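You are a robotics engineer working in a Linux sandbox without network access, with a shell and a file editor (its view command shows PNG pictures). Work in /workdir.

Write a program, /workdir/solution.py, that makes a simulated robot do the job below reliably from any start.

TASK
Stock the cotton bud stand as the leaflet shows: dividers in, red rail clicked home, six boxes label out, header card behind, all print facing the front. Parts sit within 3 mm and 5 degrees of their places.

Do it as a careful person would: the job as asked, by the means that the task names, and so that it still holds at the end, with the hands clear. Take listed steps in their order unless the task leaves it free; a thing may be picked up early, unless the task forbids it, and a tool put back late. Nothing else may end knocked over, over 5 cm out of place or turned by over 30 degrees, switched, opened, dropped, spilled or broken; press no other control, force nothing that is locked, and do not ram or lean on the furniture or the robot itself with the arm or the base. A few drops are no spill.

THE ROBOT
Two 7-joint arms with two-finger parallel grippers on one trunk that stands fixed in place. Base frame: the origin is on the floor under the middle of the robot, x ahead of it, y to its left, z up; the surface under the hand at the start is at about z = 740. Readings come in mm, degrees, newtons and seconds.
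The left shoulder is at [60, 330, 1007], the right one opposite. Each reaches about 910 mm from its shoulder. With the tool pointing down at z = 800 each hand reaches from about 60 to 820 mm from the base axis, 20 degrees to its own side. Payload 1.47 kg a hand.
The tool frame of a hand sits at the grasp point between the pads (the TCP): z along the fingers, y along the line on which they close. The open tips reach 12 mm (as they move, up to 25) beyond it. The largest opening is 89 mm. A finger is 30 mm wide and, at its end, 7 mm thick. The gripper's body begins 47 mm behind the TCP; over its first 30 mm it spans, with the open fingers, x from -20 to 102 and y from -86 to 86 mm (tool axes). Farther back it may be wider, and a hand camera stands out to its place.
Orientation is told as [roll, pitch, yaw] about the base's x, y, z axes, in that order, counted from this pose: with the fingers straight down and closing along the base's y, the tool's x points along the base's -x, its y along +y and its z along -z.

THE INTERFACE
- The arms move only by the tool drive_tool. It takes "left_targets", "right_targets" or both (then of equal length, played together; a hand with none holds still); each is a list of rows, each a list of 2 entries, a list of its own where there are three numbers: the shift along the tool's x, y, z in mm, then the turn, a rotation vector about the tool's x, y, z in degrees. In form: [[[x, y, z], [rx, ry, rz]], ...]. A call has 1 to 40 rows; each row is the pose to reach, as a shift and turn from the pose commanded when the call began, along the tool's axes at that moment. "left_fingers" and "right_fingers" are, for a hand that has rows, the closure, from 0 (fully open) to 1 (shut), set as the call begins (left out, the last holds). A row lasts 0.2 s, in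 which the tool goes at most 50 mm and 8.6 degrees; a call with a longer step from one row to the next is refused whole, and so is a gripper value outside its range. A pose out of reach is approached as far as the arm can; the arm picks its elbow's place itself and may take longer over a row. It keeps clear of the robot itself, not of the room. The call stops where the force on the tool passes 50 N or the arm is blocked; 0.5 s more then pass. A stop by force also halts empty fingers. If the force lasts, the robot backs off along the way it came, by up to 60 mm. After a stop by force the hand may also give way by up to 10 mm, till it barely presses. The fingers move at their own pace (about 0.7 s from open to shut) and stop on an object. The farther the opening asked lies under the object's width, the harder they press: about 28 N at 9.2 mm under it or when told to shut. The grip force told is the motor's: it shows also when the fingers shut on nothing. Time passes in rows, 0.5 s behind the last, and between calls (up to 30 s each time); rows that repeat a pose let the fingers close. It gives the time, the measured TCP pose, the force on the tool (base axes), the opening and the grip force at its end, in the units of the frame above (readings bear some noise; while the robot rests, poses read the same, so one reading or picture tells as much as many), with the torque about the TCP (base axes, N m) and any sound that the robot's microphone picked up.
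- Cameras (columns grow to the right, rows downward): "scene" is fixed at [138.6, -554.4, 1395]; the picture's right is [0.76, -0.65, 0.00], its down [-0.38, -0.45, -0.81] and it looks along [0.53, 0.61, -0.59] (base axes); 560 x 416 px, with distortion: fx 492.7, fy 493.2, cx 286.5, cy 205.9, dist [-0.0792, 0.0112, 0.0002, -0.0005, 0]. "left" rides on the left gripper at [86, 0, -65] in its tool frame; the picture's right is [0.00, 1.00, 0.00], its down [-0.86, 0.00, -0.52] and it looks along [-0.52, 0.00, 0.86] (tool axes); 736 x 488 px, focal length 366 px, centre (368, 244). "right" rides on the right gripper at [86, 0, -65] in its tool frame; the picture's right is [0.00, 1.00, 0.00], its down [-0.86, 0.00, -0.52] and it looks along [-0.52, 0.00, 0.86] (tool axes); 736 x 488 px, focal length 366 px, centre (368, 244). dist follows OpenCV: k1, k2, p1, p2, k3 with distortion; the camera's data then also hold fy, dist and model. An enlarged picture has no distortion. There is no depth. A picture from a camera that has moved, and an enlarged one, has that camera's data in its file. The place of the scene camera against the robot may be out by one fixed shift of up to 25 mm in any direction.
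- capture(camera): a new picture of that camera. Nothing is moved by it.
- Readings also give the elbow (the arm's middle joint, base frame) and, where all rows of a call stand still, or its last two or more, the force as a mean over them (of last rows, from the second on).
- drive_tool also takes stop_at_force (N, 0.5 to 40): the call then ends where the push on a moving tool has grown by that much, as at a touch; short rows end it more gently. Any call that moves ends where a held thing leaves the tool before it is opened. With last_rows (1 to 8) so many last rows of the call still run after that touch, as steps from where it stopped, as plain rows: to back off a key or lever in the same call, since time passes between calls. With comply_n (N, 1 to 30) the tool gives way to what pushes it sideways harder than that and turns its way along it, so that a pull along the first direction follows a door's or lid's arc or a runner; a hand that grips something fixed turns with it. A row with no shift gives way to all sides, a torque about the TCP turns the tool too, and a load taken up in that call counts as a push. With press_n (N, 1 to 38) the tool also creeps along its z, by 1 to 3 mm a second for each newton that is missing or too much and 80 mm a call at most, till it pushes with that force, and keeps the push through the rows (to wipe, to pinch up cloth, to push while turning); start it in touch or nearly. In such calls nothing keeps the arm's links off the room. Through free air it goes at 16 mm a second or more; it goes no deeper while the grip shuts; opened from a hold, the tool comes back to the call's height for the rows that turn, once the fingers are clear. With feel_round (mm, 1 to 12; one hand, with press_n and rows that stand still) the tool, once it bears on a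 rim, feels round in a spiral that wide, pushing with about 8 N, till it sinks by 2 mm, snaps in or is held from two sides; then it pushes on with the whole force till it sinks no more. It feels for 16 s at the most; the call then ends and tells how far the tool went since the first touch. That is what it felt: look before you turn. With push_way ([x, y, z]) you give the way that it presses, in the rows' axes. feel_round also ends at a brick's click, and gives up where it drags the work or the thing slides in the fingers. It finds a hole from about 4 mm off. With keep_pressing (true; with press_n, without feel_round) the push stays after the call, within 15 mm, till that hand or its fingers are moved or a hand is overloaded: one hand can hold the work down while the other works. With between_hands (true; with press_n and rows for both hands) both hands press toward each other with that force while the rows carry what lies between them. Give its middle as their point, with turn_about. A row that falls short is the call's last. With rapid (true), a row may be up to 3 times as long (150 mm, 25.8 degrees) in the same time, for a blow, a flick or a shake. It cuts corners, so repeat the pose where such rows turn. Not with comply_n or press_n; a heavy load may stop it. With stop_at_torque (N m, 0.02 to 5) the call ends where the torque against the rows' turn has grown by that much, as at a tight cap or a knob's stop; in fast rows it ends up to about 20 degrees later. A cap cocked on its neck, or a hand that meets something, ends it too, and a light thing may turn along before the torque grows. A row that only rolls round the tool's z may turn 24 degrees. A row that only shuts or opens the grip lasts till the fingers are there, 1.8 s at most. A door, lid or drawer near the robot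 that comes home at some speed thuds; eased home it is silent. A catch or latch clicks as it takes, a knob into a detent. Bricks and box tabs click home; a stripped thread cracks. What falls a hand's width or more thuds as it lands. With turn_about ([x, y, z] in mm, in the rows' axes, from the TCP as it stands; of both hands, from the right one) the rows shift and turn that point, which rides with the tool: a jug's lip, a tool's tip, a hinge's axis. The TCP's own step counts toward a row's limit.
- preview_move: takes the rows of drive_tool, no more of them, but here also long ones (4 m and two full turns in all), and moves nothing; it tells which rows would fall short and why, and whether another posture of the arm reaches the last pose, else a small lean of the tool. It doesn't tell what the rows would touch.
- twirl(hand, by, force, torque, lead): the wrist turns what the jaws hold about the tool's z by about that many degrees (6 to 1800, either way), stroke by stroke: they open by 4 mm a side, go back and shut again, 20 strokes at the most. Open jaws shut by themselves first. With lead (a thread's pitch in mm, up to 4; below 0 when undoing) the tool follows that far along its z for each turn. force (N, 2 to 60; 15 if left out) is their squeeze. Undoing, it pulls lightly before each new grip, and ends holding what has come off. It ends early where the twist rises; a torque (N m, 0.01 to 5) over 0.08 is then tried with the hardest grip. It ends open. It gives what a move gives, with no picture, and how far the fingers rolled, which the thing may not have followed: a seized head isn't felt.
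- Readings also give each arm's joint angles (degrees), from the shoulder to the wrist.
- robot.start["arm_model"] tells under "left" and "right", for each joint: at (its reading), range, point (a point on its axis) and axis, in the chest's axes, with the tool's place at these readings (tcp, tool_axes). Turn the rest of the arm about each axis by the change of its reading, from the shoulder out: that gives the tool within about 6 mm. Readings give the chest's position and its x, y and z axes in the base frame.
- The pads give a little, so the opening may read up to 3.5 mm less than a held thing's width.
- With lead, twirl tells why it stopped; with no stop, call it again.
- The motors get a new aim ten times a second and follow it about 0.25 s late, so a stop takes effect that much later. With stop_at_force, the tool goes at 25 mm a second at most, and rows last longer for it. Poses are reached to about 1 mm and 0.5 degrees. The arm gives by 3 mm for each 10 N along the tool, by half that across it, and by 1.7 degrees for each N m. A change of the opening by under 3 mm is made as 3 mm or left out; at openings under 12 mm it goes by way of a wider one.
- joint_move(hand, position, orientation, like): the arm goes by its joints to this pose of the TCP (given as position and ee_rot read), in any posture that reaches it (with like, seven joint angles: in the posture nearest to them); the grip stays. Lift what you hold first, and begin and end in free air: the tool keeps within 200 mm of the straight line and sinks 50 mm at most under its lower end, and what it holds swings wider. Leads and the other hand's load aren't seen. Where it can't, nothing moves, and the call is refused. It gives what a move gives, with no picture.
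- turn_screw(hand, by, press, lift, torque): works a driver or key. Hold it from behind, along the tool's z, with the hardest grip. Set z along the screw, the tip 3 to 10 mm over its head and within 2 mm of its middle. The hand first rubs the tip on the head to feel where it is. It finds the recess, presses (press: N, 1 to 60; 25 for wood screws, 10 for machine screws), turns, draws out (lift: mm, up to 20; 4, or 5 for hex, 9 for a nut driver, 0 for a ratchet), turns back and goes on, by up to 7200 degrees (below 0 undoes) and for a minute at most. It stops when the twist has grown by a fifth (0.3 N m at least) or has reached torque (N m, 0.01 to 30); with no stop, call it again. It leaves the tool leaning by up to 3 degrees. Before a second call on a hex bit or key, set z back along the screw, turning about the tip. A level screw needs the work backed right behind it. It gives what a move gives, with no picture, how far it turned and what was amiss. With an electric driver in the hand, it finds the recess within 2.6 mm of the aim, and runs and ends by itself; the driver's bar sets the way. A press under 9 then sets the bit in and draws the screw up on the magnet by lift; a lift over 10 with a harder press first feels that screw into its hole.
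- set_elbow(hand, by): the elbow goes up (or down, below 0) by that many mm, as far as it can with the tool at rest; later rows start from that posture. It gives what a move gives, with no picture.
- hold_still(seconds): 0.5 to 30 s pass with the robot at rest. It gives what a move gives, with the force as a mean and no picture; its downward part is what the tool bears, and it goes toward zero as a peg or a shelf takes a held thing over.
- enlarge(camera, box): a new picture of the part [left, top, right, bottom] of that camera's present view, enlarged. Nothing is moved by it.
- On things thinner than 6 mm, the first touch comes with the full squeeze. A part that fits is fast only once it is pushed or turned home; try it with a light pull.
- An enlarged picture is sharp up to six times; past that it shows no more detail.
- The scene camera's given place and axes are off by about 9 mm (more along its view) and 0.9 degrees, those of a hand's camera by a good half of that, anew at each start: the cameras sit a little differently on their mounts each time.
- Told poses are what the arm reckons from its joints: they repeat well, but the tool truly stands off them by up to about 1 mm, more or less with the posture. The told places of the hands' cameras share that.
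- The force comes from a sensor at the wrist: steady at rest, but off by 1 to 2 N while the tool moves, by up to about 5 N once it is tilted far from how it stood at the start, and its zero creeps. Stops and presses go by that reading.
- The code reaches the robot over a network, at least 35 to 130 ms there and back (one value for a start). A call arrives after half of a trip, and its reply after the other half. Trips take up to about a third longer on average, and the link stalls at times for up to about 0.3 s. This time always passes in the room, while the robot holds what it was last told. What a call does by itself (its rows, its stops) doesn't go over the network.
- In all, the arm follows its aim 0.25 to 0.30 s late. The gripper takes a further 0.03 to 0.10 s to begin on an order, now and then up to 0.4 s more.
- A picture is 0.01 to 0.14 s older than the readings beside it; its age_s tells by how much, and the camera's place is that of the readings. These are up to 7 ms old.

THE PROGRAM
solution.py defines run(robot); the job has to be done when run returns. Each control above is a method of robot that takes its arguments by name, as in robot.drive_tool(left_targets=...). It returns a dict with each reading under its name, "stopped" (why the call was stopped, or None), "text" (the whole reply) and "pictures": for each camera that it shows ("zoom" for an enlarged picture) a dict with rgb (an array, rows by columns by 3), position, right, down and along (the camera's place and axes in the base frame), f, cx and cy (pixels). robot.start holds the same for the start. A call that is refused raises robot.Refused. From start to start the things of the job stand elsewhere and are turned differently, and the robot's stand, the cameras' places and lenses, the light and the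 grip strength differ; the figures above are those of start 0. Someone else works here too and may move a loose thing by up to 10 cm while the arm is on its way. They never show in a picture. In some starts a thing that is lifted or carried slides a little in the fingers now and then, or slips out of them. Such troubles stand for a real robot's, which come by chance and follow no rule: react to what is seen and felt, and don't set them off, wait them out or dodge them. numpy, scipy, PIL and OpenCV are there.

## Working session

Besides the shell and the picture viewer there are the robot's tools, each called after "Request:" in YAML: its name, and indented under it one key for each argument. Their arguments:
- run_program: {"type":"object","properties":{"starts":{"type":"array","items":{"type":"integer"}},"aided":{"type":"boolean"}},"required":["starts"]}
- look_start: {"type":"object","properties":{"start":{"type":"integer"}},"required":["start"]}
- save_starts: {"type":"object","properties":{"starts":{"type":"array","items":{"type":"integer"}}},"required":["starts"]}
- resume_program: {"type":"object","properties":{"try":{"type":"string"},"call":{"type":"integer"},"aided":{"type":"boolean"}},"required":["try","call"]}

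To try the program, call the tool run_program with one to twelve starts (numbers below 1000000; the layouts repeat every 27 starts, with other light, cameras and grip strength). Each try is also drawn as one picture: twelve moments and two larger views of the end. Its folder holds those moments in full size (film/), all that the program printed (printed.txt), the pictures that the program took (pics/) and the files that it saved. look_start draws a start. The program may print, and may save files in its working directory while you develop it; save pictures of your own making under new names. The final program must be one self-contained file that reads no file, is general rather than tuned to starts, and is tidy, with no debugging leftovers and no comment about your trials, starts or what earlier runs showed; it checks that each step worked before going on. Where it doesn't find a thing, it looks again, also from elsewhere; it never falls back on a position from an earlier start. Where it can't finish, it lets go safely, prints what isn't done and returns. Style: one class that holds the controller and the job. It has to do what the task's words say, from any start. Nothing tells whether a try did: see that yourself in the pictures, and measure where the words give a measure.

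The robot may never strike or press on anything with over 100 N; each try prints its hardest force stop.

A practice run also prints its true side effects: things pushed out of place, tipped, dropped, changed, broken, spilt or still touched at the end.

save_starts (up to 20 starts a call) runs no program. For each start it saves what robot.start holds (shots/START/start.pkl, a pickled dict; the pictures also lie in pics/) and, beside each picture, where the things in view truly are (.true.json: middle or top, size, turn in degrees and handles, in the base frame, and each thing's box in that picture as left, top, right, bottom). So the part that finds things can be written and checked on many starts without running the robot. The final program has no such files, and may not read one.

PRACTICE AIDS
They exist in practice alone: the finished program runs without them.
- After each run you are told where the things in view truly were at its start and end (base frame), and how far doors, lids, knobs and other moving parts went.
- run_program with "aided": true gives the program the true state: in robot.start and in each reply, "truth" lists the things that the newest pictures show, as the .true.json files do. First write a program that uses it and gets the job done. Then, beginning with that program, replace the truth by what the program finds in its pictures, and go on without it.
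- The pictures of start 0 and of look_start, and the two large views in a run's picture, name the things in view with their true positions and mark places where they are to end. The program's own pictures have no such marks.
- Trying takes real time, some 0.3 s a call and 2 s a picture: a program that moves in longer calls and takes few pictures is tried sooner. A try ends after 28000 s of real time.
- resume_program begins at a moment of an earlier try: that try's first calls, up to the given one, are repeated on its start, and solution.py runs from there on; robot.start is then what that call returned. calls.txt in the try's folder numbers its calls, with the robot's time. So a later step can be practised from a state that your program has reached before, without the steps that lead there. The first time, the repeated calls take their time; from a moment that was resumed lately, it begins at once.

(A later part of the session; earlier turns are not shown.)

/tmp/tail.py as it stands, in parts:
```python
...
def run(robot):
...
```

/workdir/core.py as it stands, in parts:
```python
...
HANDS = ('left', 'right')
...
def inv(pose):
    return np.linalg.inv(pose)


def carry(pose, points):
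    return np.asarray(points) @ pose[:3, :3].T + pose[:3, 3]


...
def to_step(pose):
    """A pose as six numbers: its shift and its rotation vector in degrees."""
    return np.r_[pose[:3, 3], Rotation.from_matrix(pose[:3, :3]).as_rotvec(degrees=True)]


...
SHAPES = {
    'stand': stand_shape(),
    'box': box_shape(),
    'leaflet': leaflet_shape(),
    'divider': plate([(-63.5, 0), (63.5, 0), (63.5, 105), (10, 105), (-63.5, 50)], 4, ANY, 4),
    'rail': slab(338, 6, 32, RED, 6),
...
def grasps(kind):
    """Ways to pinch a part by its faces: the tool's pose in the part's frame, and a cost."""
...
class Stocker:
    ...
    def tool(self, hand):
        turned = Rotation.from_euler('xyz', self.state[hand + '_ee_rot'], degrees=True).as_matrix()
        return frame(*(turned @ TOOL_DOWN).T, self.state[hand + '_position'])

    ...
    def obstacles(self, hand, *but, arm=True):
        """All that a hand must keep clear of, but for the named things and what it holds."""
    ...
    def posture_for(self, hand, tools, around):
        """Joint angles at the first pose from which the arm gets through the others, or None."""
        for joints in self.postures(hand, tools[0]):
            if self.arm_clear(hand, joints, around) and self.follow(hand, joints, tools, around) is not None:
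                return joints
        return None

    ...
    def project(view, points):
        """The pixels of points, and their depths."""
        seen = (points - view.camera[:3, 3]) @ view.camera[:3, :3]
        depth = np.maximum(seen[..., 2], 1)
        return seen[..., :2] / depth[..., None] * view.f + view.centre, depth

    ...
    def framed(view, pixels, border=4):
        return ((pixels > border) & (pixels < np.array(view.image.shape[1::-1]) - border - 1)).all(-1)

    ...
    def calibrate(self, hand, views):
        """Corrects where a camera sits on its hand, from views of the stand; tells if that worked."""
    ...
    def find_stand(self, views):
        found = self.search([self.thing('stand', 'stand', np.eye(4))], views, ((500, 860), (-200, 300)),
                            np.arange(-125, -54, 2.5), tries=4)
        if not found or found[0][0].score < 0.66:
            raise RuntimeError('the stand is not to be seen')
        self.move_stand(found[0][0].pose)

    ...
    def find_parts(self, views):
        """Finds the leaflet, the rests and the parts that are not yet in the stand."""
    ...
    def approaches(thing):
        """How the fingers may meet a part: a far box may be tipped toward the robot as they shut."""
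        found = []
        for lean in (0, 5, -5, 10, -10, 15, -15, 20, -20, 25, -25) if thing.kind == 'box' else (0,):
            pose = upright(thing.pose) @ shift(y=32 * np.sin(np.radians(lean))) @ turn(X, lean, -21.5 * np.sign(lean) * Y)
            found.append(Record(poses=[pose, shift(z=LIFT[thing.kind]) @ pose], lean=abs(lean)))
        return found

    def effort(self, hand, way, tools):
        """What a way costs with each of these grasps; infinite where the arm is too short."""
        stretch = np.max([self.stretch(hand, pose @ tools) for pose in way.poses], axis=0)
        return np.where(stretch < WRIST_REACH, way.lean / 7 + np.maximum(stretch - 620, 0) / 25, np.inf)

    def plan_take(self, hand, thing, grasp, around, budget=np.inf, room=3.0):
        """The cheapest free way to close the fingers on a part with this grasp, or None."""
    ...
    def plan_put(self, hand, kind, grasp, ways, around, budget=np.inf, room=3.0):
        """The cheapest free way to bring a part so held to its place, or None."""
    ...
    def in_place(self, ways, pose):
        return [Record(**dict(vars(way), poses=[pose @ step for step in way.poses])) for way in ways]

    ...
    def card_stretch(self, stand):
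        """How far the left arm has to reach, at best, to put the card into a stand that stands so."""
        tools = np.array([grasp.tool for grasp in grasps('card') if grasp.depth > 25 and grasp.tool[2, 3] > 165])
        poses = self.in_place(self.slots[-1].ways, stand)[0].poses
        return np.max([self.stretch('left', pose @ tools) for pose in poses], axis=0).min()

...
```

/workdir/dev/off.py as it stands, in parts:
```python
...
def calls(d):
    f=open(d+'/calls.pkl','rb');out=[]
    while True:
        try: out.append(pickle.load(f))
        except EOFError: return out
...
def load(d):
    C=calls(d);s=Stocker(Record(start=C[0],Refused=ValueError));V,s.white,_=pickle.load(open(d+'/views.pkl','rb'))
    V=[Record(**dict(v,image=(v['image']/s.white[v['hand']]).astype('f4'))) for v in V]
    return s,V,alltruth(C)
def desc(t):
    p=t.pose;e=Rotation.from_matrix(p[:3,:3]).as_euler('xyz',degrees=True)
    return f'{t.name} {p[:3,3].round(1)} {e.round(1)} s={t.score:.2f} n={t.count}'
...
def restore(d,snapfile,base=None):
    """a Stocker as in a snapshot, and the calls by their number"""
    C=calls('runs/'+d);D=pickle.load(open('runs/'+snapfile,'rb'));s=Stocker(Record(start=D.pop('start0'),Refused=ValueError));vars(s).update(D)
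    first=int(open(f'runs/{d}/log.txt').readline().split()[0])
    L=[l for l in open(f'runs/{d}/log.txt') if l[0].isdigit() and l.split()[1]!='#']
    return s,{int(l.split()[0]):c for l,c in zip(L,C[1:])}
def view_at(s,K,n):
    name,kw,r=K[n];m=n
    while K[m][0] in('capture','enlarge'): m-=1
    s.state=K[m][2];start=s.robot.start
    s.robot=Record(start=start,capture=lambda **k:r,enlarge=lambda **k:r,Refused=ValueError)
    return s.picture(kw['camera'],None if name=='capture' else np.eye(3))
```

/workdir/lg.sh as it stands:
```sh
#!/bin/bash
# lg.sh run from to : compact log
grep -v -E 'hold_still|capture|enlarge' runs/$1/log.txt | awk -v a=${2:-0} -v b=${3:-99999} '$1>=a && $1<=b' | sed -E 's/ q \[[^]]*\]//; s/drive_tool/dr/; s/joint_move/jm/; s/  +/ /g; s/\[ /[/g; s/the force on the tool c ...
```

View /tmp/a.png

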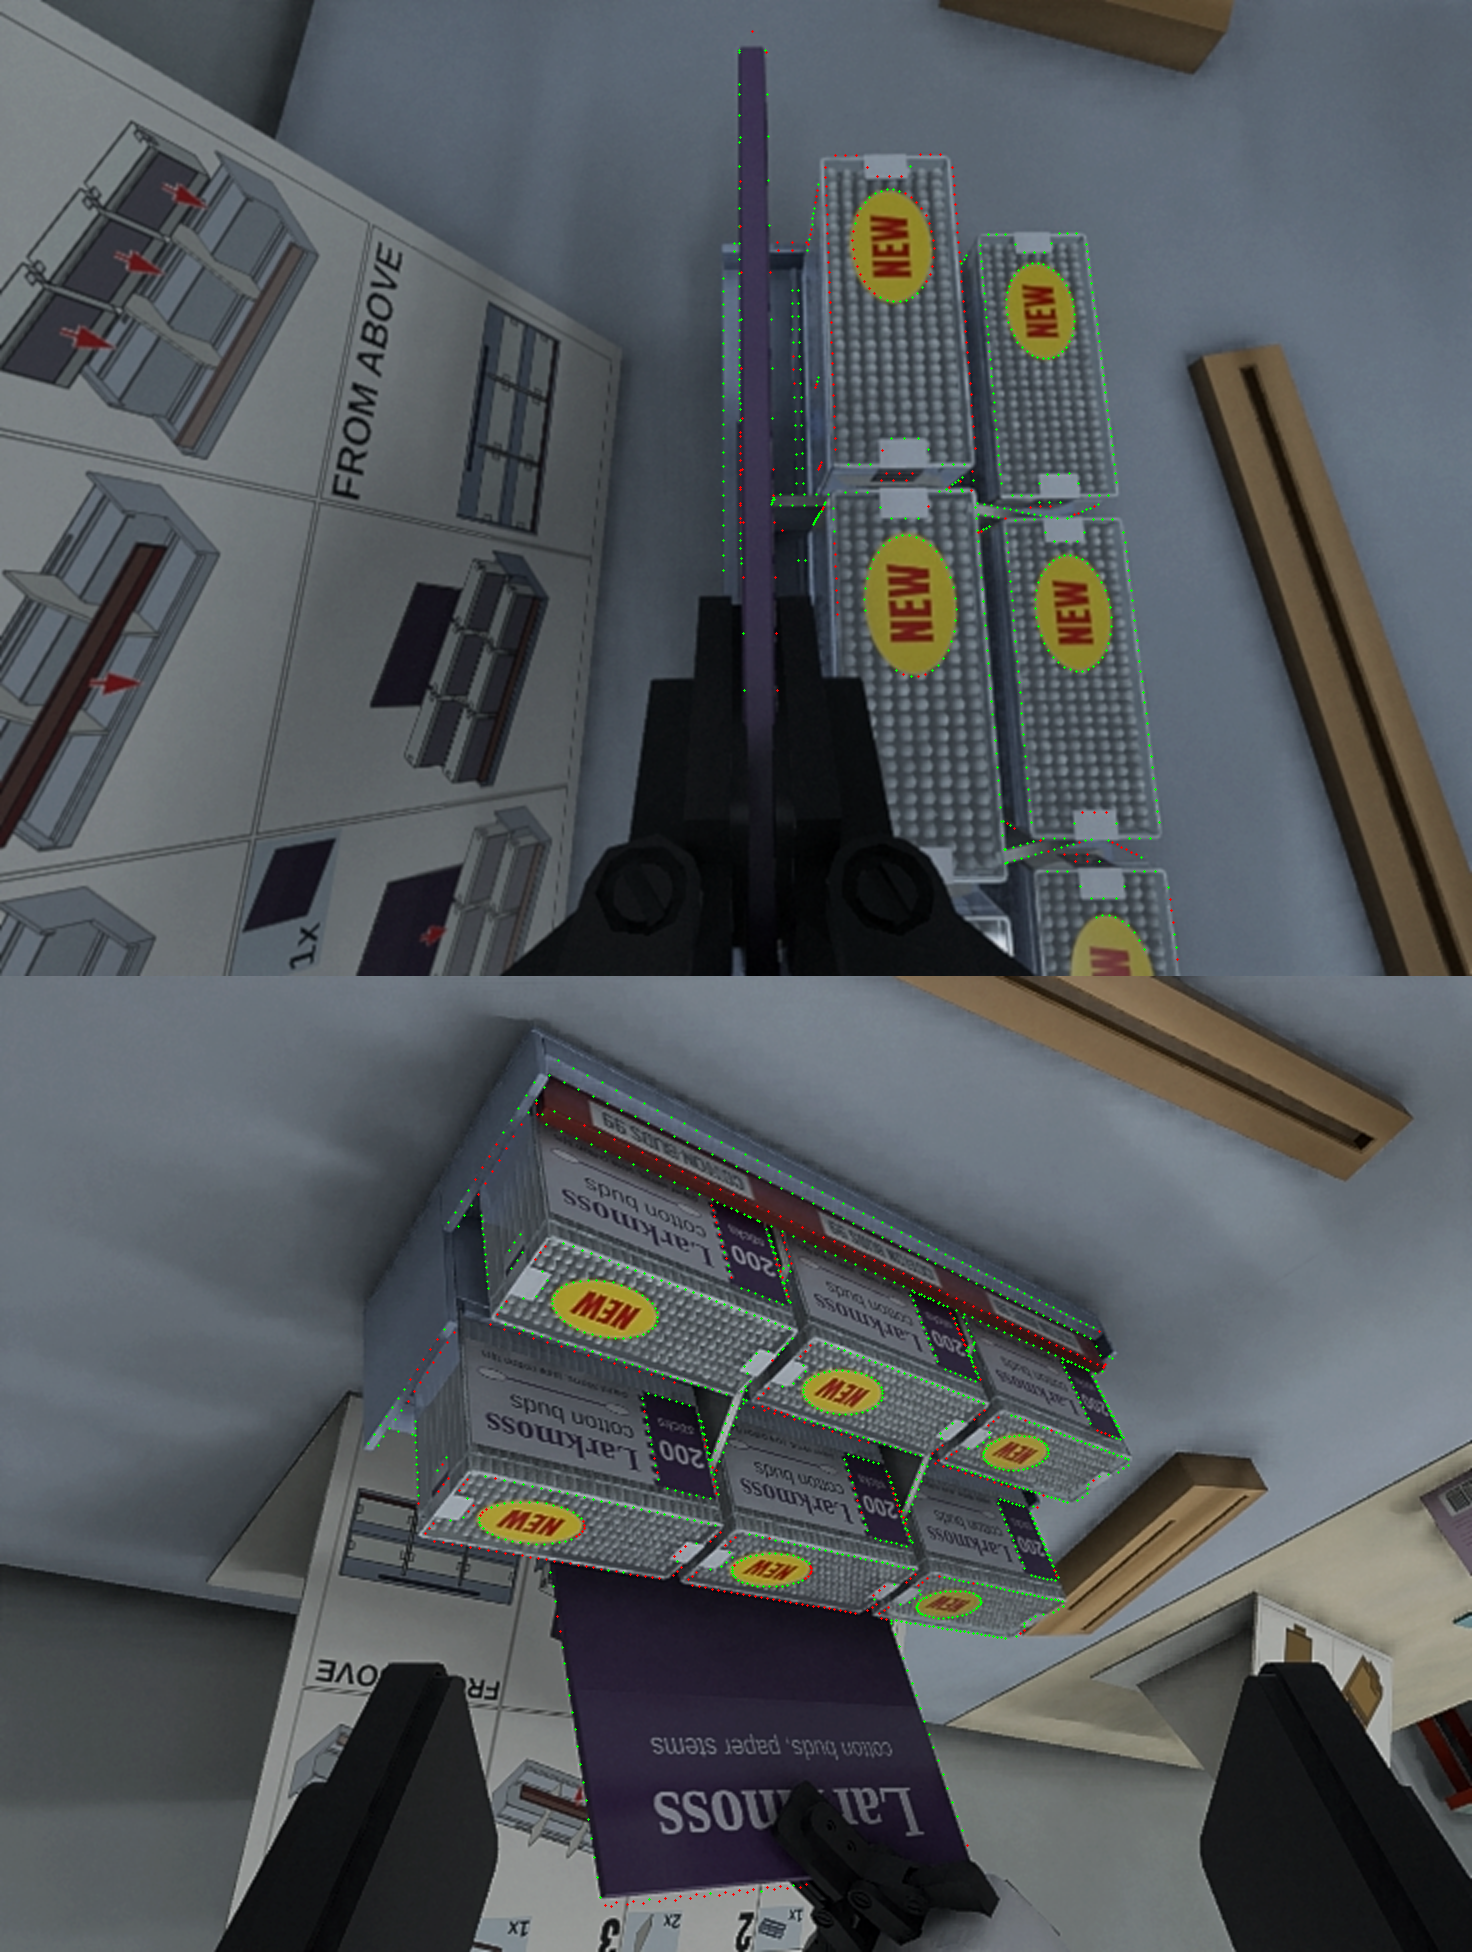

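```bash
cd /workdir; for n in 2 5 14; do echo == $n; W=210 ./lg.sh 029_start$n | grep '#' | grep -v -E '# stand|# \[' | tail -7; done; ./lg.sh 029_start2 355 400 | cut -c1-170; W=200 ./lg.sh 029_start14 278 300
```

```text
== 2
336 # close look [box 3 [453.7 -167.9 740.8] [0. -0.1 83.6] s=0.91 n=161]
345 # measured [stand [683.6 89.2 740.4] [0.1 -0. -92.7] s=0.83 n=362] [box 3 [635.1 -23.2 862. ] [10.4 -0.1 -92.8] s=0.92 n=266] [-0.2 -0.07 0.25 0.08 0.03 -0.02]
351 # stopped -2.91 [-0.3 1.09 4.95 10.02 -0.15 -0.05]
356 # check [box 3 [634.3 -24.3 760.3] [-0.7 -0.2 -92.8] s=0.69 n=322] [0.8 -0.27 1.95 -0.8 -0.21 -0.07] 2.07 0.83
356 # plan card left 5.78 42 [-86.62 0. 113.29 163.14 0. 76.07] 0
365 # close look [card [705.7 504.4 773.2] [-0.2 -14.9 -13.8] s=0.81 n=70] [card rest [597. 509.3 739.9] [0.1 -0. -13.8] s=0.84 n=45]
371 # Traceback (most recent call last):
== 5
89 # close look [card [651.6 588.3 745.8] [0.2 0. -3.5] s=0.91 n=80] [card rest [650.9 568.6 739.7] [0.1 -0. -3.6] s=0.92 n=59] [left divider [647.8 548.6 745.3] [-0.1 -0.1 -3.6] s=0.89 n=101]
100 # slid [card [759.1 580.2 772.1] [-0.4 -12.9 -3.3] s=0.71 n=93]
100 # slid [card rest [650.4 565.9 740.1] [0.1 -0. -3.3] s=0.92 n=66]
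100 # slid [left divider [648.1 546.6 745.3] [-1.7 -0. -3.3] s=0.68 n=45]
100 # plan left divider left 2.78 34 [-33.94 0. 60.44 176.69 0. 34.35] 0
106 # close look [left divider [649.2 546.9 745.1] [-0. 0. -3.5] s=0.86 n=76] [card rest [650. 566.7 740. ] [0.1 -0. -3.4] s=0.85 n=28] [card [759.9 580.3 772.3] [0.6 -14.1 -3.4] s=0.78 n=22]
106 # Traceback (most recent call last):
== 14
266 # check [box 6 [721.1 34.7 807.1] [-0.3 -0.3 -89.2] s=0.86 n=311] [0.2 -1.83 0.89 -0.52 -0.19 -0.16] 1.73 0.58
266 # plan box 4 right 4.13 34 [12.86 0. 65.42 -179.56 -0. 12.56] 16.94
273 # close look [box 4 [578.9 -143.1 741.1] [0.1 -0. 62.3] s=0.87 n=161]
282 # measured [stand [696. 148.7 740.2] [0.2 -0.1 -89.1] s=0.86 n=405] [box 4 [653.2 149.3 862.7] [13.6 0.1 -88.7] s=0.86 n=268] [-0.35 0.31 0.34 0.1 -0.01 0.24]
288 # stopped -2.41 [-0.46 1.48 10.33 13.12 0.01 0.08]
293 # check [box 4 [655.3 142.3 759.6] [7.2 -0.9 -90.3] s=0.59 n=318] [5.03 3.2 0.93 7.11 -0.95 -1.14] 4.65 7.27
293 # Traceback (most recent call last):
356 # stand 0 [stand [683.8 89.3 740.4] [0.1 -0. -92.8] s=0.72 n=471] [-0.09 3.52 -8.29 -0.02 -0.27 -0.22]
356 # check [box 3 [634.3 -24.3 760.3] [-0.7 -0.2 -92.8] s=0.69 n=322] [0.8 -0.27 1.95 -0.8 -0.21 -0.07] 2.07 0.83
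356 # plan card left 5.78 42 [-86.62 0. 113.29 163.14 0. 76.07] 0
357 dr right t 637.2 [585.2, -21.9, 874.9] [-10.0, 0.3, 87.1] F [0.3, 0.1, -0.1] w 83.2 0.0 
358 jm right t 638.8 [530.1, -160.8, 1078.7] [12.9, -24.5, 40.9] F [-0.1, -0.3, -0.2] w 83.2 0.1 
359 dr left t 640.7 [526.9, 341.9, 1074.8] [-19.9, -22.5, -33.3] F [-0.3, 0.3, 0.8] w 24.4 0.0 
360 dr left t 642.2 [507.2, 318.9, 1073.9] [-19.9, -22.5, -33.3] F [-0.5, 0.1, 0.7] w 24.4 0.1 
361 jm left t 645.7 [551.9, 378.4, 1003.3] [58.2, -13.6, -133.9] F [-0.6, -0.2, 0.8] w 24.4 0.0 
362 jm left t 649.2 [503.4, 523.2, 883.5] [0.6, 65.6, 166.6] F [-0.1, -0.2, 0.7] w 24.4 0.0 
363 dr left t 650.6 [540.1, 544.3, 884.0] [0.7, 65.6, 166.6] F [-0.2, -0.3, 0.7] w 24.4 0.1 
365 # close look [card [705.7 504.4 773.2] [-0.2 -14.9 -13.8] s=0.81 n=70] [card rest [597. 509.3 739.9] [0.1 -0. -13.8] s=0.84 n=45]
366 dr left t 652.9 [539.6, 545.0, 887.7] [0.2, 64.8, 166.2] F [0.0, 0.0, 0.9] w 24.4 0.0 
367 dr left t 656.7 [596.4, 531.1, 860.9] [0.1, 64.8, 166.1] F [-0.5, 0.2, 0.9] w 24.4 0.0 
368 dr left t 658.1 [596.2, 531.6, 860.0] [-0.1, 64.8, 166.0] F [0.1, 0.8, 0.7] w 4.0 25.6 
369 dr left t 660.2 [596.0, 530.9, 891.9] [0.2, 64.7, 166.2] F [-0.1, 0.0, 0.5] w 4.0 25.2 
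370 dr left t 661.9 [596.0, 531.1, 907.6] [0.1, 64.7, 166.1] F [-0.1, 0.0, 0.4] w 4.0 25.7 
371 dr left t 666.3 [399.2, 330.4, 1160.1] [0.1, 0.1, 179.9] F [0.2, 0.5, 0.3] w 4.0 25.4 
371 # Traceback (most recent call last):
278 dr right t 492.7 [571.7, -91.3, 852.7] [-0.2, -8.1, -117.6] F [-0.4, 0.2, -0.3] w 43.2 16.5 
279 dr right t 498.7 [638.0, 136.0, 925.8] [-13.6, -7.9, 92.8] F [0.3, 1.0, -0.3] w 43.2 16.6 
282 # stand 0 [stand [696. 149.1 740. ] [0.2 -0.1 -89.1] s=0.84 n=400] [-0.48 -0.33 0.37 -0.03 -0.02 -0.03]
282 # measured [stand [696. 148.7 740.2] [0.2 -0.1 -89.1] s=0.86 n=405] [box 4 [653.2 149.3 862.7] [13.6 0.1 -88.7] s=0.86 n=268] [-0.35 0.31 0.34 0.1 -0.01 0.24]
283 dr right t 501.4 [638.4, 134.8, 925.1] [-13.1, -7.7, 92.8] F [0.0, 0.7, 0.0] w 43.2 16.1 
284 dr right t 503.0 [638.0, 134.9, 906.4] [-13.1, -7.7, 92.8] F [0.0, 0.9, 0.1] w 43.2 16.9 
285 dr right t 503.8 [638.2, 134.6, 906.6] [-13.1, -7.7, 92.8] F [-0.1, 0.9, 0.1] w 43.2 16.4 
286 dr right t 512.4 [638.1, 135.1, 847.6] [-13.1, -7.7, 92.8] F [0.2, 0.8, 0.0] w 42.9 17.3 
287 dr right t 514.8 [638.5, 134.9, 834.4] [-13.2, -7.7, 92.7] F [0.8, 0.8, 0.4] w 42.9 16.6 
288 dr right t 516.0 [638.8, 135.1, 831.7] [-13.3, -7.8, 92.6] F [1.8, 0.4, 1.1] w 42.9 16.7 
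288 # stopped -2.41 [-0.46 1.48 10.33 13.12 0.01 0.08]
289 dr right t 517.6 [638.3, 134.6, 831.3] [-13.3, -7.8, 92.4] F [-0.1, 0.8, 1.0] w 87.5 0.0 
290 dr right t 520.2 [626.8, 127.8, 877.5] [-13.3, -7.8, 92.4] F [0.0, 0.8, 0.5] w 87.5 0.1 
293 # stand 0 [stand [695.8 148. 740.7] [0.1 -0. -89.1] s=0.79 n=500] [-1.62 0.11 0.66 -0.05 -0.01 -0.04]
293 # check [box 4 [655.3 142.3 759.6] [7.2 -0.9 -90.3] s=0.59 n=318] [5.03 3.2 0.93 7.11 -0.95 -1.14] 4.65 7.27
293 # Traceback (most recent call last):
```

```bash
cd /workdir; W=200 ./lg.sh 029_start2 175 215; W=200 ./lg.sh 029_start14 | grep -A12 -B3 pulled
```

```text
175 jm left t 312.9 [627.3, 194.0, 833.0] [-0.2, -0.1, 174.4] F [0.0, 0.2, 0.1] w 0.0 22.5 
176 jm left t 315.5 [653.7, 230.2, 833.1] [-0.1, -0.1, 84.4] F [0.2, 0.0, 0.1] w 0.0 22.8 
177 dr left t 316.6 [653.7, 230.1, 816.8] [-0.1, -0.1, 84.5] F [0.1, 0.1, 0.2] w 0.0 22.6 
180 # stand 0 [stand [691.7 91. 740. ] [0.1 -0. -95.6] s=0.91 n=614] [0.95 0.32 0.41 -0.03 -0.02 -0.03]
181 dr left t 320.2 [653.6, 230.5, 786.9] [-0.1, -0.1, 84.5] F [-0.1, 0.0, 0.2] w 0.0 22.9 
182 dr left t 322.2 [637.6, 228.9, 789.7] [-0.8, 0.3, 87.5] F [9.9, -0.5, -0.2] w 0.0 22.3 
182 # pulled 7 [9.9 -0.5 -0.2]
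183 dr left t 323.3 [637.8, 228.9, 789.2] [-0.4, 0.1, 87.4] F [3.1, -0.1, 2.1] w 0.0 23.5 
184 dr left t 324.9 [635.5, 229.0, 826.9] [-0.1, 0.1, 87.4] F [0.2, 0.3, 0.1] w 0.0 22.6 
187 # stand 0 [stand [680.6 90.8 739.7] [0. -0.1 -92.6] s=0.78 n=642] [2.96 -0.31 -0.33 0.07 0.08 -0.11]
187 # plan box 4 left 1.36 42 [-4.46 0. 57.44 0. 180. 0. ] 3.0
188 jm right t 328.2 [526.9, -159.3, 1078.0] [13.2, -24.3, 40.4] F [-0.1, -0.4, 0.2] w 88.8 0.0 
189 dr left t 329.9 [635.5, 228.9, 826.6] [-0.1, 0.1, 87.4] F [0.1, 0.4, 0.1] w 65.3 0.1 
190 dr left t 331.1 [605.6, 230.4, 826.7] [-0.1, 0.1, 87.4] F [0.0, 0.4, 0.1] w 65.3 0.1 
191 jm left t 333.8 [521.8, 273.2, 857.5] [-0.1, 0.3, -174.9] F [0.2, 0.3, 0.0] w 65.3 0.0 
192 jm left t 336.5 [426.5, 305.5, 861.5] [0.2, 0.0, -76.6] F [0.2, 0.3, 0.0] w 65.3 0.0 
194 # close look [box 4 [427.7 301.9 740.6] [0. 0.1 -76.6] s=0.95 n=161]
195 dr left t 338.8 [426.5, 306.5, 862.2] [0.2, 0.0, -76.7] F [0.2, 0.6, 0.1] w 65.3 0.1 
196 dr left t 342.9 [426.5, 305.9, 798.1] [0.2, 0.0, -76.7] F [0.1, 0.4, 0.3] w 65.3 0.1 
197 dr left t 344.5 [426.4, 305.8, 798.2] [0.2, 0.0, -76.7] F [-0.1, 0.6, 0.4] w 42.8 19.0 
198 dr left t 345.8 [426.0, 306.0, 811.9] [0.2, 0.0, -76.7] F [-0.1, 0.3, -0.7] w 42.8 19.2 
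199 dr left t 346.9 [425.9, 306.2, 828.1] [0.2, 0.0, -76.7] F [0.1, 0.4, -0.6] w 42.8 18.9 
200 dr left t 351.1 [675.2, 95.9, 930.5] [0.1, 0.1, -92.7] F [0.3, 0.6, -0.6] w 42.8 18.6 
201 dr left t 352.3 [706.0, 94.8, 931.4] [0.1, 0.0, -92.7] F [0.0, 0.5, -0.4] w 42.8 18.6 
204 # stand 0 [stand [680.8 90.4 739.7] [0. -0.1 -92.7] s=0.78 n=645] [2.17 -0.18 -0.15 0.11 0.12 0.03]
204 # measured [stand [680.8 90.4 739.6] [0. -0.1 -92.7] s=0.80 n=622] [box 4 [706.2 95.6 871.5] [0.1 0.3 -92.5] s=0.64 n=238] [-5.31 0.11 -2.22 -0.01 0.34 0.15]
205 dr left t 355.4 [706.1, 89.2, 933.1] [-0.1, -0.6, -92.6] F [0.1, 0.5, -0.3] w 42.8 18.1 
206 dr left t 357.3 [705.7, 89.3, 913.3] [-0.2, -0.7, -92.6] F [0.1, 0.3, -0.3] w 42.8 18.6 
207 dr left t 358.1 [705.7, 89.3, 913.1] [-0.2, -0.7, -92.7] F [0.2, 0.4, -0.4] w 42.8 19.1 
208 dr left t 360.3 [706.3, 88.4, 908.1] [0.0, -0.9, -92.8] F [-0.1, 0.5, 1.2] w 42.8 18.9 stopped in row 8 (left hand): TOUCH
208 # stopped 42.82 [1.01 0.82 42.82 -0.02 -0.48 0.07]
209 dr left t 361.3 [705.7, 89.4, 912.5] [-0.3, -0.4, -92.8] F [0.1, 0.5, -0.5] w 42.8 19.1 
212 # stand 0 [stand [681.6 90.3 739.7] [-0. -0. -92.8] s=0.80 n=560] [2.44 -0.35 -0.09 0.04 0.01 0.09]
212 # measured [stand [683.7 90.3 739.7] [-0.1 0. -92.9] s=0.93 n=544] [box 4 [705.4 84.8 855.7] [-0.2 -0.2 -92.8] s=0.88 n=226] [4.98 -0.1 2.32 -0.03 -0.17 -0.12]
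213 dr left t 364.2 [707.9, 93.7, 911.3] [0.1, 0.2, -92.8] F [0.1, 0.5, -0.5] w 42.8 19.1 
214 dr left t 371.3 [708.7, 94.1, 864.1] [0.2, 0.1, -92.8] F [0.3, 0.7, 1.3] w 42.8 18.9 
215 dr left t 372.6 [708.8, 93.9, 864.2] [0.1, 0.1, -92.8] F [0.3, 0.5, 0.9] w 42.8 19.1 stopped in row 3 (left hand): TOUCH
215 # stopped 1.13 [-0.87 0.11 1.11 0.13 0.25 0.18]
179 # stand 0 [stand [704.3 151.4 740.2] [0.1 -0.1 -92. ] s=0.89 n=620] [2.28 0.31 1.6 -0.07 -0.17 -0.25]
180 dr left t 315.5 [657.1, 288.5, 786.7] [0.0, 0.2, 88.1] F [-0.2, -0.7, 0.3] w 0.0 23.0 
181 dr left t 317.5 [641.3, 285.8, 789.4] [-0.8, 0.2, 91.2] F [8.5, -1.4, -1.0] w 0.0 22.9 
181 # pulled 7 [8.5 -1.4 -1. ]
182 dr left t 318.5 [641.4, 285.8, 789.0] [-0.5, 0.2, 91.2] F [2.9, -0.9, 2.0] w 0.0 22.4 
183 dr left t 320.1 [639.7, 285.2, 827.2] [-0.2, 0.2, 91.2] F [0.0, -0.5, -0.7] w 0.0 22.7 
186 # stand 0 [stand [693.6 151. 739.9] [0.1 -0.2 -89. ] s=0.81 n=648] [4.37 -0. 1.22 0.04 -0.08 -0.35]
186 # plan box 5 left 1.19 42 [0. 0. 57.44 180. 0. 0. ] 0.0
187 jm right t 323.1 [529.2, -98.8, 1078.3] [11.7, -25.5, 42.6] F [0.9, 0.8, 0.4] w 88.8 0.0 
188 dr left t 324.9 [639.4, 285.5, 827.0] [-0.1, 0.1, 91.2] F [-0.2, -0.4, -0.5] w 65.1 0.0 
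189 dr left t 326.2 [638.9, 285.4, 858.4] [-0.2, 0.2, 91.2] F [-0.2, -0.5, -0.2] w 65.1 0.0 
190 jm left t 328.3 [520.6, 433.5, 861.2] [0.0, -0.2, 108.4] F [-0.7, -0.7, -0.3] w 65.1 0.1 
192 # close look [box 5 [519.4 434. 740.5] [-0. 0. -71.5] s=0.91 n=161]
193 dr left t 331.2 [520.0, 434.0, 862.2] [0.0, -0.2, 108.4] F [-0.1, -0.7, -0.4] w 65.1 0.2 
194 dr left t 335.2 [519.7, 434.0, 797.5] [0.0, -0.2, 108.4] F [-0.4, -0.6, -0.5] w 65.1 0.0 
195 dr left t 336.8 [519.7, 434.0, 797.7] [0.0, -0.2, 108.4] F [-0.3, -0.5, -0.5] w 42.9 16.7 
```

```bash
cd /workdir; export OMP_NUM_THREADS=1 OPENBLAS_NUM_THREADS=1; cat > t.py <<'E'
from dev.off import *
C=calls('runs/029_start3');last=None
for i,c in enumerate(C[1:],1):
    r=c[2]
    if isinstance(r,dict) and r.get('truth'):
        b=[tuple(t['centre']) for t in r['truth'] if t['name']=='new bud box' and 450<t['centre'][0]<520 and 190<t['centre'][1]<300]
        if b and b!=last: print(i,c[0],r.get('time_s'),b);last=b
        if b: seen=i
        if b and b[0][1]<230: old=i
print('last old',old)
s,K=restore('029_start2','029_start2/snap356.pkl');s.state=K[353][2]
print(s.card_stretch(s.things['stand'].pose))
ways=s.in_place(s.slots[-1].ways,s.things['stand'].pose);card=s.things['card'];print(desc(card))
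G=grasps('card');tools=np.array([g.tool for g in G]);around=s.obstacles('left','card',arm=False)
tk=np.min([s.effort('left',w,tools) for w in s.approaches(card)],0);pt=s.effort('left',ways[0],tools)
c=np.array([g.cost for g in G])+tk+pt
for i in np.argsort(c)[:14]:
    g=G[i];put=s.plan_put('left','card',g,ways,around);take=s.plan_take('left',card,g,around)
    print(round(c[i],2),g.depth,to_step(g.tool),bool(put),bool(take),put and s.posture_for('left',put.tools,around) is not None,take and s.posture_for('left',take.tools,around) is not None)
E
python t.py; W=150 ./lg.sh 029_start3 195 215
```

```text
1 joint_move 3.5 [(476.0, 215.0, 778.0)]
208 joint_move 382.0 [(492.0, 266.0, 778.0)]
209 hold_still 383.3 [(499.0, 283.0, 778.0)]
last old 207
631.6170968132825
card [706.6 504.  771.6] [ -0.5 -15.5 -13.7] s=0.96 n=143
4.4 42 [-93.32   0.    59.04 176.69   0.    34.35] False False None None
4.4 42 [-93.32   0.    59.04   0.   158.     0.  ] False False None None
4.58 42 [-91.16   0.    52.89   0.   150.     0.  ] False False None None
4.58 42 [-91.16   0.    52.89 173.87   0.    46.59] False False None None
4.68 42 [-91.19   0.    69.62   0.   150.     0.  ] False False None None
4.68 42 [-91.19   0.    69.62 173.87   0.    46.59] False False None None
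4.71 34 [-96.32   0.    66.45   0.   158.     0.  ] False False None None
4.71 34 [-96.32   0.    66.45 176.69   0.    34.35] False False None None
4.8 42 [-91.23   0.    86.34   0.   150.     0.  ] False False None None
4.8 42 [-91.23   0.    86.34 173.87   0.    46.59] False False None None
4.87 34 [-95.16   0.    59.82   0.   150.     0.  ] False False None None
4.87 34 [-95.16   0.    59.82 173.87   0.    46.59] False False None None
4.88 42 [-10.1    0.   182.46   0.   115.     0.  ] True False True None
4.88 42 [-10.1    0.   182.46 151.81   0.    96.71] True False True None
195 dr right t 355.8 [657.4, -49.5, 911.7] [-0.1, -0.2, -89.1] F [-0.2, -0.1, -0.4] w 42.8 17.2 
196 dr right t 362.9 [657.9, -49.5, 864.6] [-0.1, -0.2, -89.1] F [0.1, -0.3, -0.3] w 42.8 16.8 
197 dr right t 364.3 [658.4, -49.3, 864.6] [-0.1, -0.1, -89.1] F [-0.1, -0.7, 0.6] w 42.8 16.2 stopped in row 3 (right hand): TOUCH
197 # stopped 0.87 [-0.43 0.58 0.87 -0.13 0.1 0.16]
198 dr right t 365.9 [657.7, -49.5, 864.5] [-0.1, -0.1, -89.1] F [-0.1, 0.1, -0.1] w 57.2 0.0 
199 dr right t 369.0 [657.8, -49.6, 920.2] [-0.1, -0.1, -89.1] F [0.1, -0.1, 0.1] w 57.2 0.1 
202 # stand 0 [stand [632.9 -49.8 740.1] [0.2 -0. -89.2] s=0.93 n=699] [-0.04 0.05 -0.5 -0.02 -0.13 0.09]
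202 # check [box 6 [658.6 -49.4 806.9] [0.3 -0.1 -89.2] s=0.89 n=273] [-0.09 1.06 0.65 0.1 -0.07 0.09] 1.2 0.15
202 # plan box 3 left 0.86 42 [0. 0. 57.44 0. 180. 0. ] 0.0
203 dr right t 372.2 [656.9, -49.7, 936.8] [-0.1, -0.1, -89.1] F [0.2, -0.3, 0.2] w 57.2 0.1 
204 jm right t 374.9 [591.0, -204.4, 1033.6] [-10.9, -6.2, 156.5] F [0.0, -0.1, 0.0] w 57.2 0.1 
205 jm right t 377.5 [476.7, -301.0, 1078.2] [17.0, -23.5, 35.5] F [-0.4, 0.1, 0.5] w 57.2 0.0 
206 dr right t 379.2 [476.7, -301.1, 1078.1] [17.2, -23.9, 35.5] F [-0.3, -0.1, 0.4] w 88.8 0.1 
207 dr left t 380.6 [475.8, 202.4, 1079.0] [-13.1, -24.7, -40.3] F [-0.5, 0.3, 0.5] w 64.8 0.0 
208 jm left t 382.0 [476.0, 214.9, 862.3] [0.0, -0.1, -83.0] F [-0.2, 0.5, 0.5] w 64.8 0.1 
210 # close look [box 3 [475.8 215.7 740.4] [0.1 -0. -83.1] s=0.13 n=161]
210 # Traceback (most recent call last):
```

```bash
cd /workdir; export OMP_NUM_THREADS=1 OPENBLAS_NUM_THREADS=1
cat > t.py <<'E'
from dev.off import *
import resource,cProfile,pstats
s,V,T=load('runs/011_start1');views=V[:4]
def f():
    s.find_stand(views)
    for h in HANDS: s.calibrate(h,[v for v in V[4:] if v.hand==h])
    for v in views: v.camera=v.tool@s.mount[v.hand]
    s.find_parts(views)
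cProfile.run('f()','/tmp/p');pstats.Stats('/tmp/p').sort_stats('tottime').print_stats(8);print(resource.getrusage(0).ru_maxrss/1e3,[list(v.maps) for v in views][0], cv2.__version__, np.__version__)
try:
    import threadpoolctl;print('tpc')
except Exception as e: print(e)
E
python t.py | tail -22 | cut -c1-400; cat dev/rect.py; ls runs/029_start1/pics | head -70 | tr '\n' ' '
```

```text
Mon Dec 28 02:01:27 2026    /tmp/p

         28353552 function calls in 105.138 seconds

   Ordered by: internal time
   List reduced from 261 to 8 due to restriction <8>

   ncalls  tottime  percall  cumtime  percall filename:lineno(function)
  1026726   26.176    0.000   26.176    0.000 {method 'reduce' of 'numpy.ufunc' objects}
      253   20.092    0.079   97.542    0.386 /workdir/core.py:818(scan)
   251486   15.606    0.000   15.606    0.000 /workdir/core.py:682(project)
    62986    6.411    0.000   26.662    0.000 /workdir/core.py:158(hidden)
    62986    6.212    0.000   39.356    0.001 /workdir/core.py:693(sight)
    63606    3.679    0.000   13.351    0.000 /workdir/core.py:689(framed)


1031.58 [((np.float64(0.3333333333333333), np.float64(0.3333333333333333), np.float64(0.3333333333333333)), 2), ((np.float64(0.3333333333333333), np.float64(0.3333333333333333), np.float64(0.3333333333333333)), 1), 'warm', ((np.float64(-0.3333333333333333), np.float64(-0.3333333333333333), np.float64(-0.3333333333333333)), 2), ((np.float64(0.0), np.float64(0.0), np.float64(0.0)), 2), ((np.float64(
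No module named 'threadpoolctl'
from dev.off import *
def rect(s,v,pose,o,u,w,size,k=5):
    a,b=np.meshgrid((np.arange(size[0]*k)+.5)/k-size[0]/2,size[1]/2-(np.arange(size[1]*k)+.5)/k)
    P=carry(pose,np.array(o)+a[...,None]*u+b[...,None]*w);px=s.project(v,P)[0].astype('f4')
    im=np.clip(cv2.remap(v.image,px,None,cv2.INTER_CUBIC)*120,0,255).astype('u1')[:,:,::-1].copy()
    for x in range(-60,61,10): cv2.line(im,(int((x+size[0]/2)*k),0),(int((x+size[0]/2)*k),8 if x else 18),(0,255,0))
    for y in range(-40,41,10): cv2.line(im,(0,int((size[1]/2-y)*k)),(8 if y else 18,int((size[1]/2-y)*k)),(0,255,0))
    return im
000_left.json 000_left.png 000_right.json 000_right.png 000_scene.json 000_scene.png 005_left.json 005_left.png 008_left.json 008_left.png 012_right.json 012_right.png 015_right.json 015_right.png 019_left.json 019_left.png 022_left.json 022_left.png 029_left.json 029_left.png 033_left.json 033_left.png 041_right.json 041_right.png 045_right.json 045_right.png 050_right.json 050_right.png 055_right.json 055_right.png 063_right.json 063_right.png 075_right.json 075_right.png 076_zoom.json 076_zoom.png 081_right.json 081_right.png 082_zoom.json 082_zoom.png 096_right.json 096_right.png 097_zoom.json 097_zoom.png 108_left.json 108_left.png 121_left.json 121_left.png 128_left.json 128_left.png 137_left.json 137_left.png 138_zoom.json 138_zoom.png 143_left.json 143_left.png 144_zoom.json 144_zoom.png 158_left.json 158_left.png 159_zoom.json 159_zoom.png 165_left.json 165_left.png 175_left.json 175_left.png 176_zoom.json 176_zoom.png 181_left.json 181_left.png 
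```

```bash
cd /workdir; export OMP_NUM_THREADS=1 OPENBLAS_NUM_THREADS=1; cat > t.py <<'E'
from dev.off import *
def rect(s,v,pose,o,u,w,size,k):
    a,b=np.meshgrid((np.arange(size[0]*k)+.5)/k-size[0]/2,size[1]/2-(np.arange(size[1]*k)+.5)/k)
    P=carry(pose,np.array(o)+a[...,None]*u+b[...,None]*w);px=s.project(v,P)[0].astype('f4')
    im=np.clip(cv2.remap(v.image,px,None,cv2.INTER_CUBIC)*140,0,255).astype('u1')[:,:,::-1].copy()
    for x in range(-200,201,10): cv2.line(im,(int((x+size[0]/2)*k),0),(int((x+size[0]/2)*k),6 if x%50 else 16),(0,255,0))
    for y in range(-100,101,10): cv2.line(im,(0,int((size[1]/2-y)*k)),(6 if y%50 else 16,int((size[1]/2-y)*k)),(0,255,0))
    return im
def P(p,e): 
    M=np.eye(4);M[:3,:3]=Rotation.from_euler('xyz',e,degrees=True).as_matrix();M[:3,3]=p;return M
s,K=restore('029_start1','029_start1/snap134.pkl')
out=np.zeros((1100,1440,3),'u1')
v=view_at(s,K,149);out[:200]=rect(s,v,P([595.9,34.1,796.4],[0.5,-3.4,-83.6]),(0,-3,16),X,Z,(360,50),4)
v=view_at(s,K,155);out[200:400]=rect(s,v,P([601.1,33.7,772.],[0.3,-3.8,-84.1]),(0,-3,16),X,Z,(360,50),4)
s,K=restore('029_start1','029_start1/snap47.pkl');card=s.things['card']
caps=[n for n in K if K[n][0]=='capture' and n<47]
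sc=[]
for n in caps:
    v=view_at(s,K,n);e=carry(inv(card.pose),v.camera[:3,3]);sc.append((e[1]/np.linalg.norm(e),n,s.framed(v,s.project(v,carry(card.pose,SHAPES['card'].corners))[0]).mean()))
print(sc)
sc=sorted(x for x in sc if x[2]>.7)
out[400:1060,:660]=rect(s,view_at(s,K,sc[0][1]),card.pose,(0,-2,95),X,Z,(220,220),3)
out[400:1060,700:1360]=rect(s,view_at(s,K,sc[-1][1]),card.pose,(0,2,95),-X,Z,(220,220),3)
cv2.imwrite('/tmp/a.png',out)
E
python t.py
```

```text
[(np.float64(-0.2636700091144545), 4, np.float64(0.75)), (np.float64(-0.06991458444606717), 7, np.float64(0.75)), (np.float64(-0.6685519089240793), 10, np.float64(0.0)), (np.float64(-0.7515961727715541), 13, np.float64(0.0)), (np.float64(-0.550350137720461), 16, np.float64(0.0)), (np.float64(-0.6885974436724321), 19, np.float64(0.0)), (np.float64(-0.462282527608219), 24, np.float64(0.0)), (np.float64(-0.6050605139753369), 28, np.float64(0.25)), (np.float64(-0.6408432083173828), 34, np.float64(0.25)), (np.float64(-0.650542896163947), 37, np.float64(0.0)), (np.float64(-0.6531733189457916), 41, np.float64(0.75)), (np.float64(-0.6516112934442915), 45, np.float64(0.0))]
```

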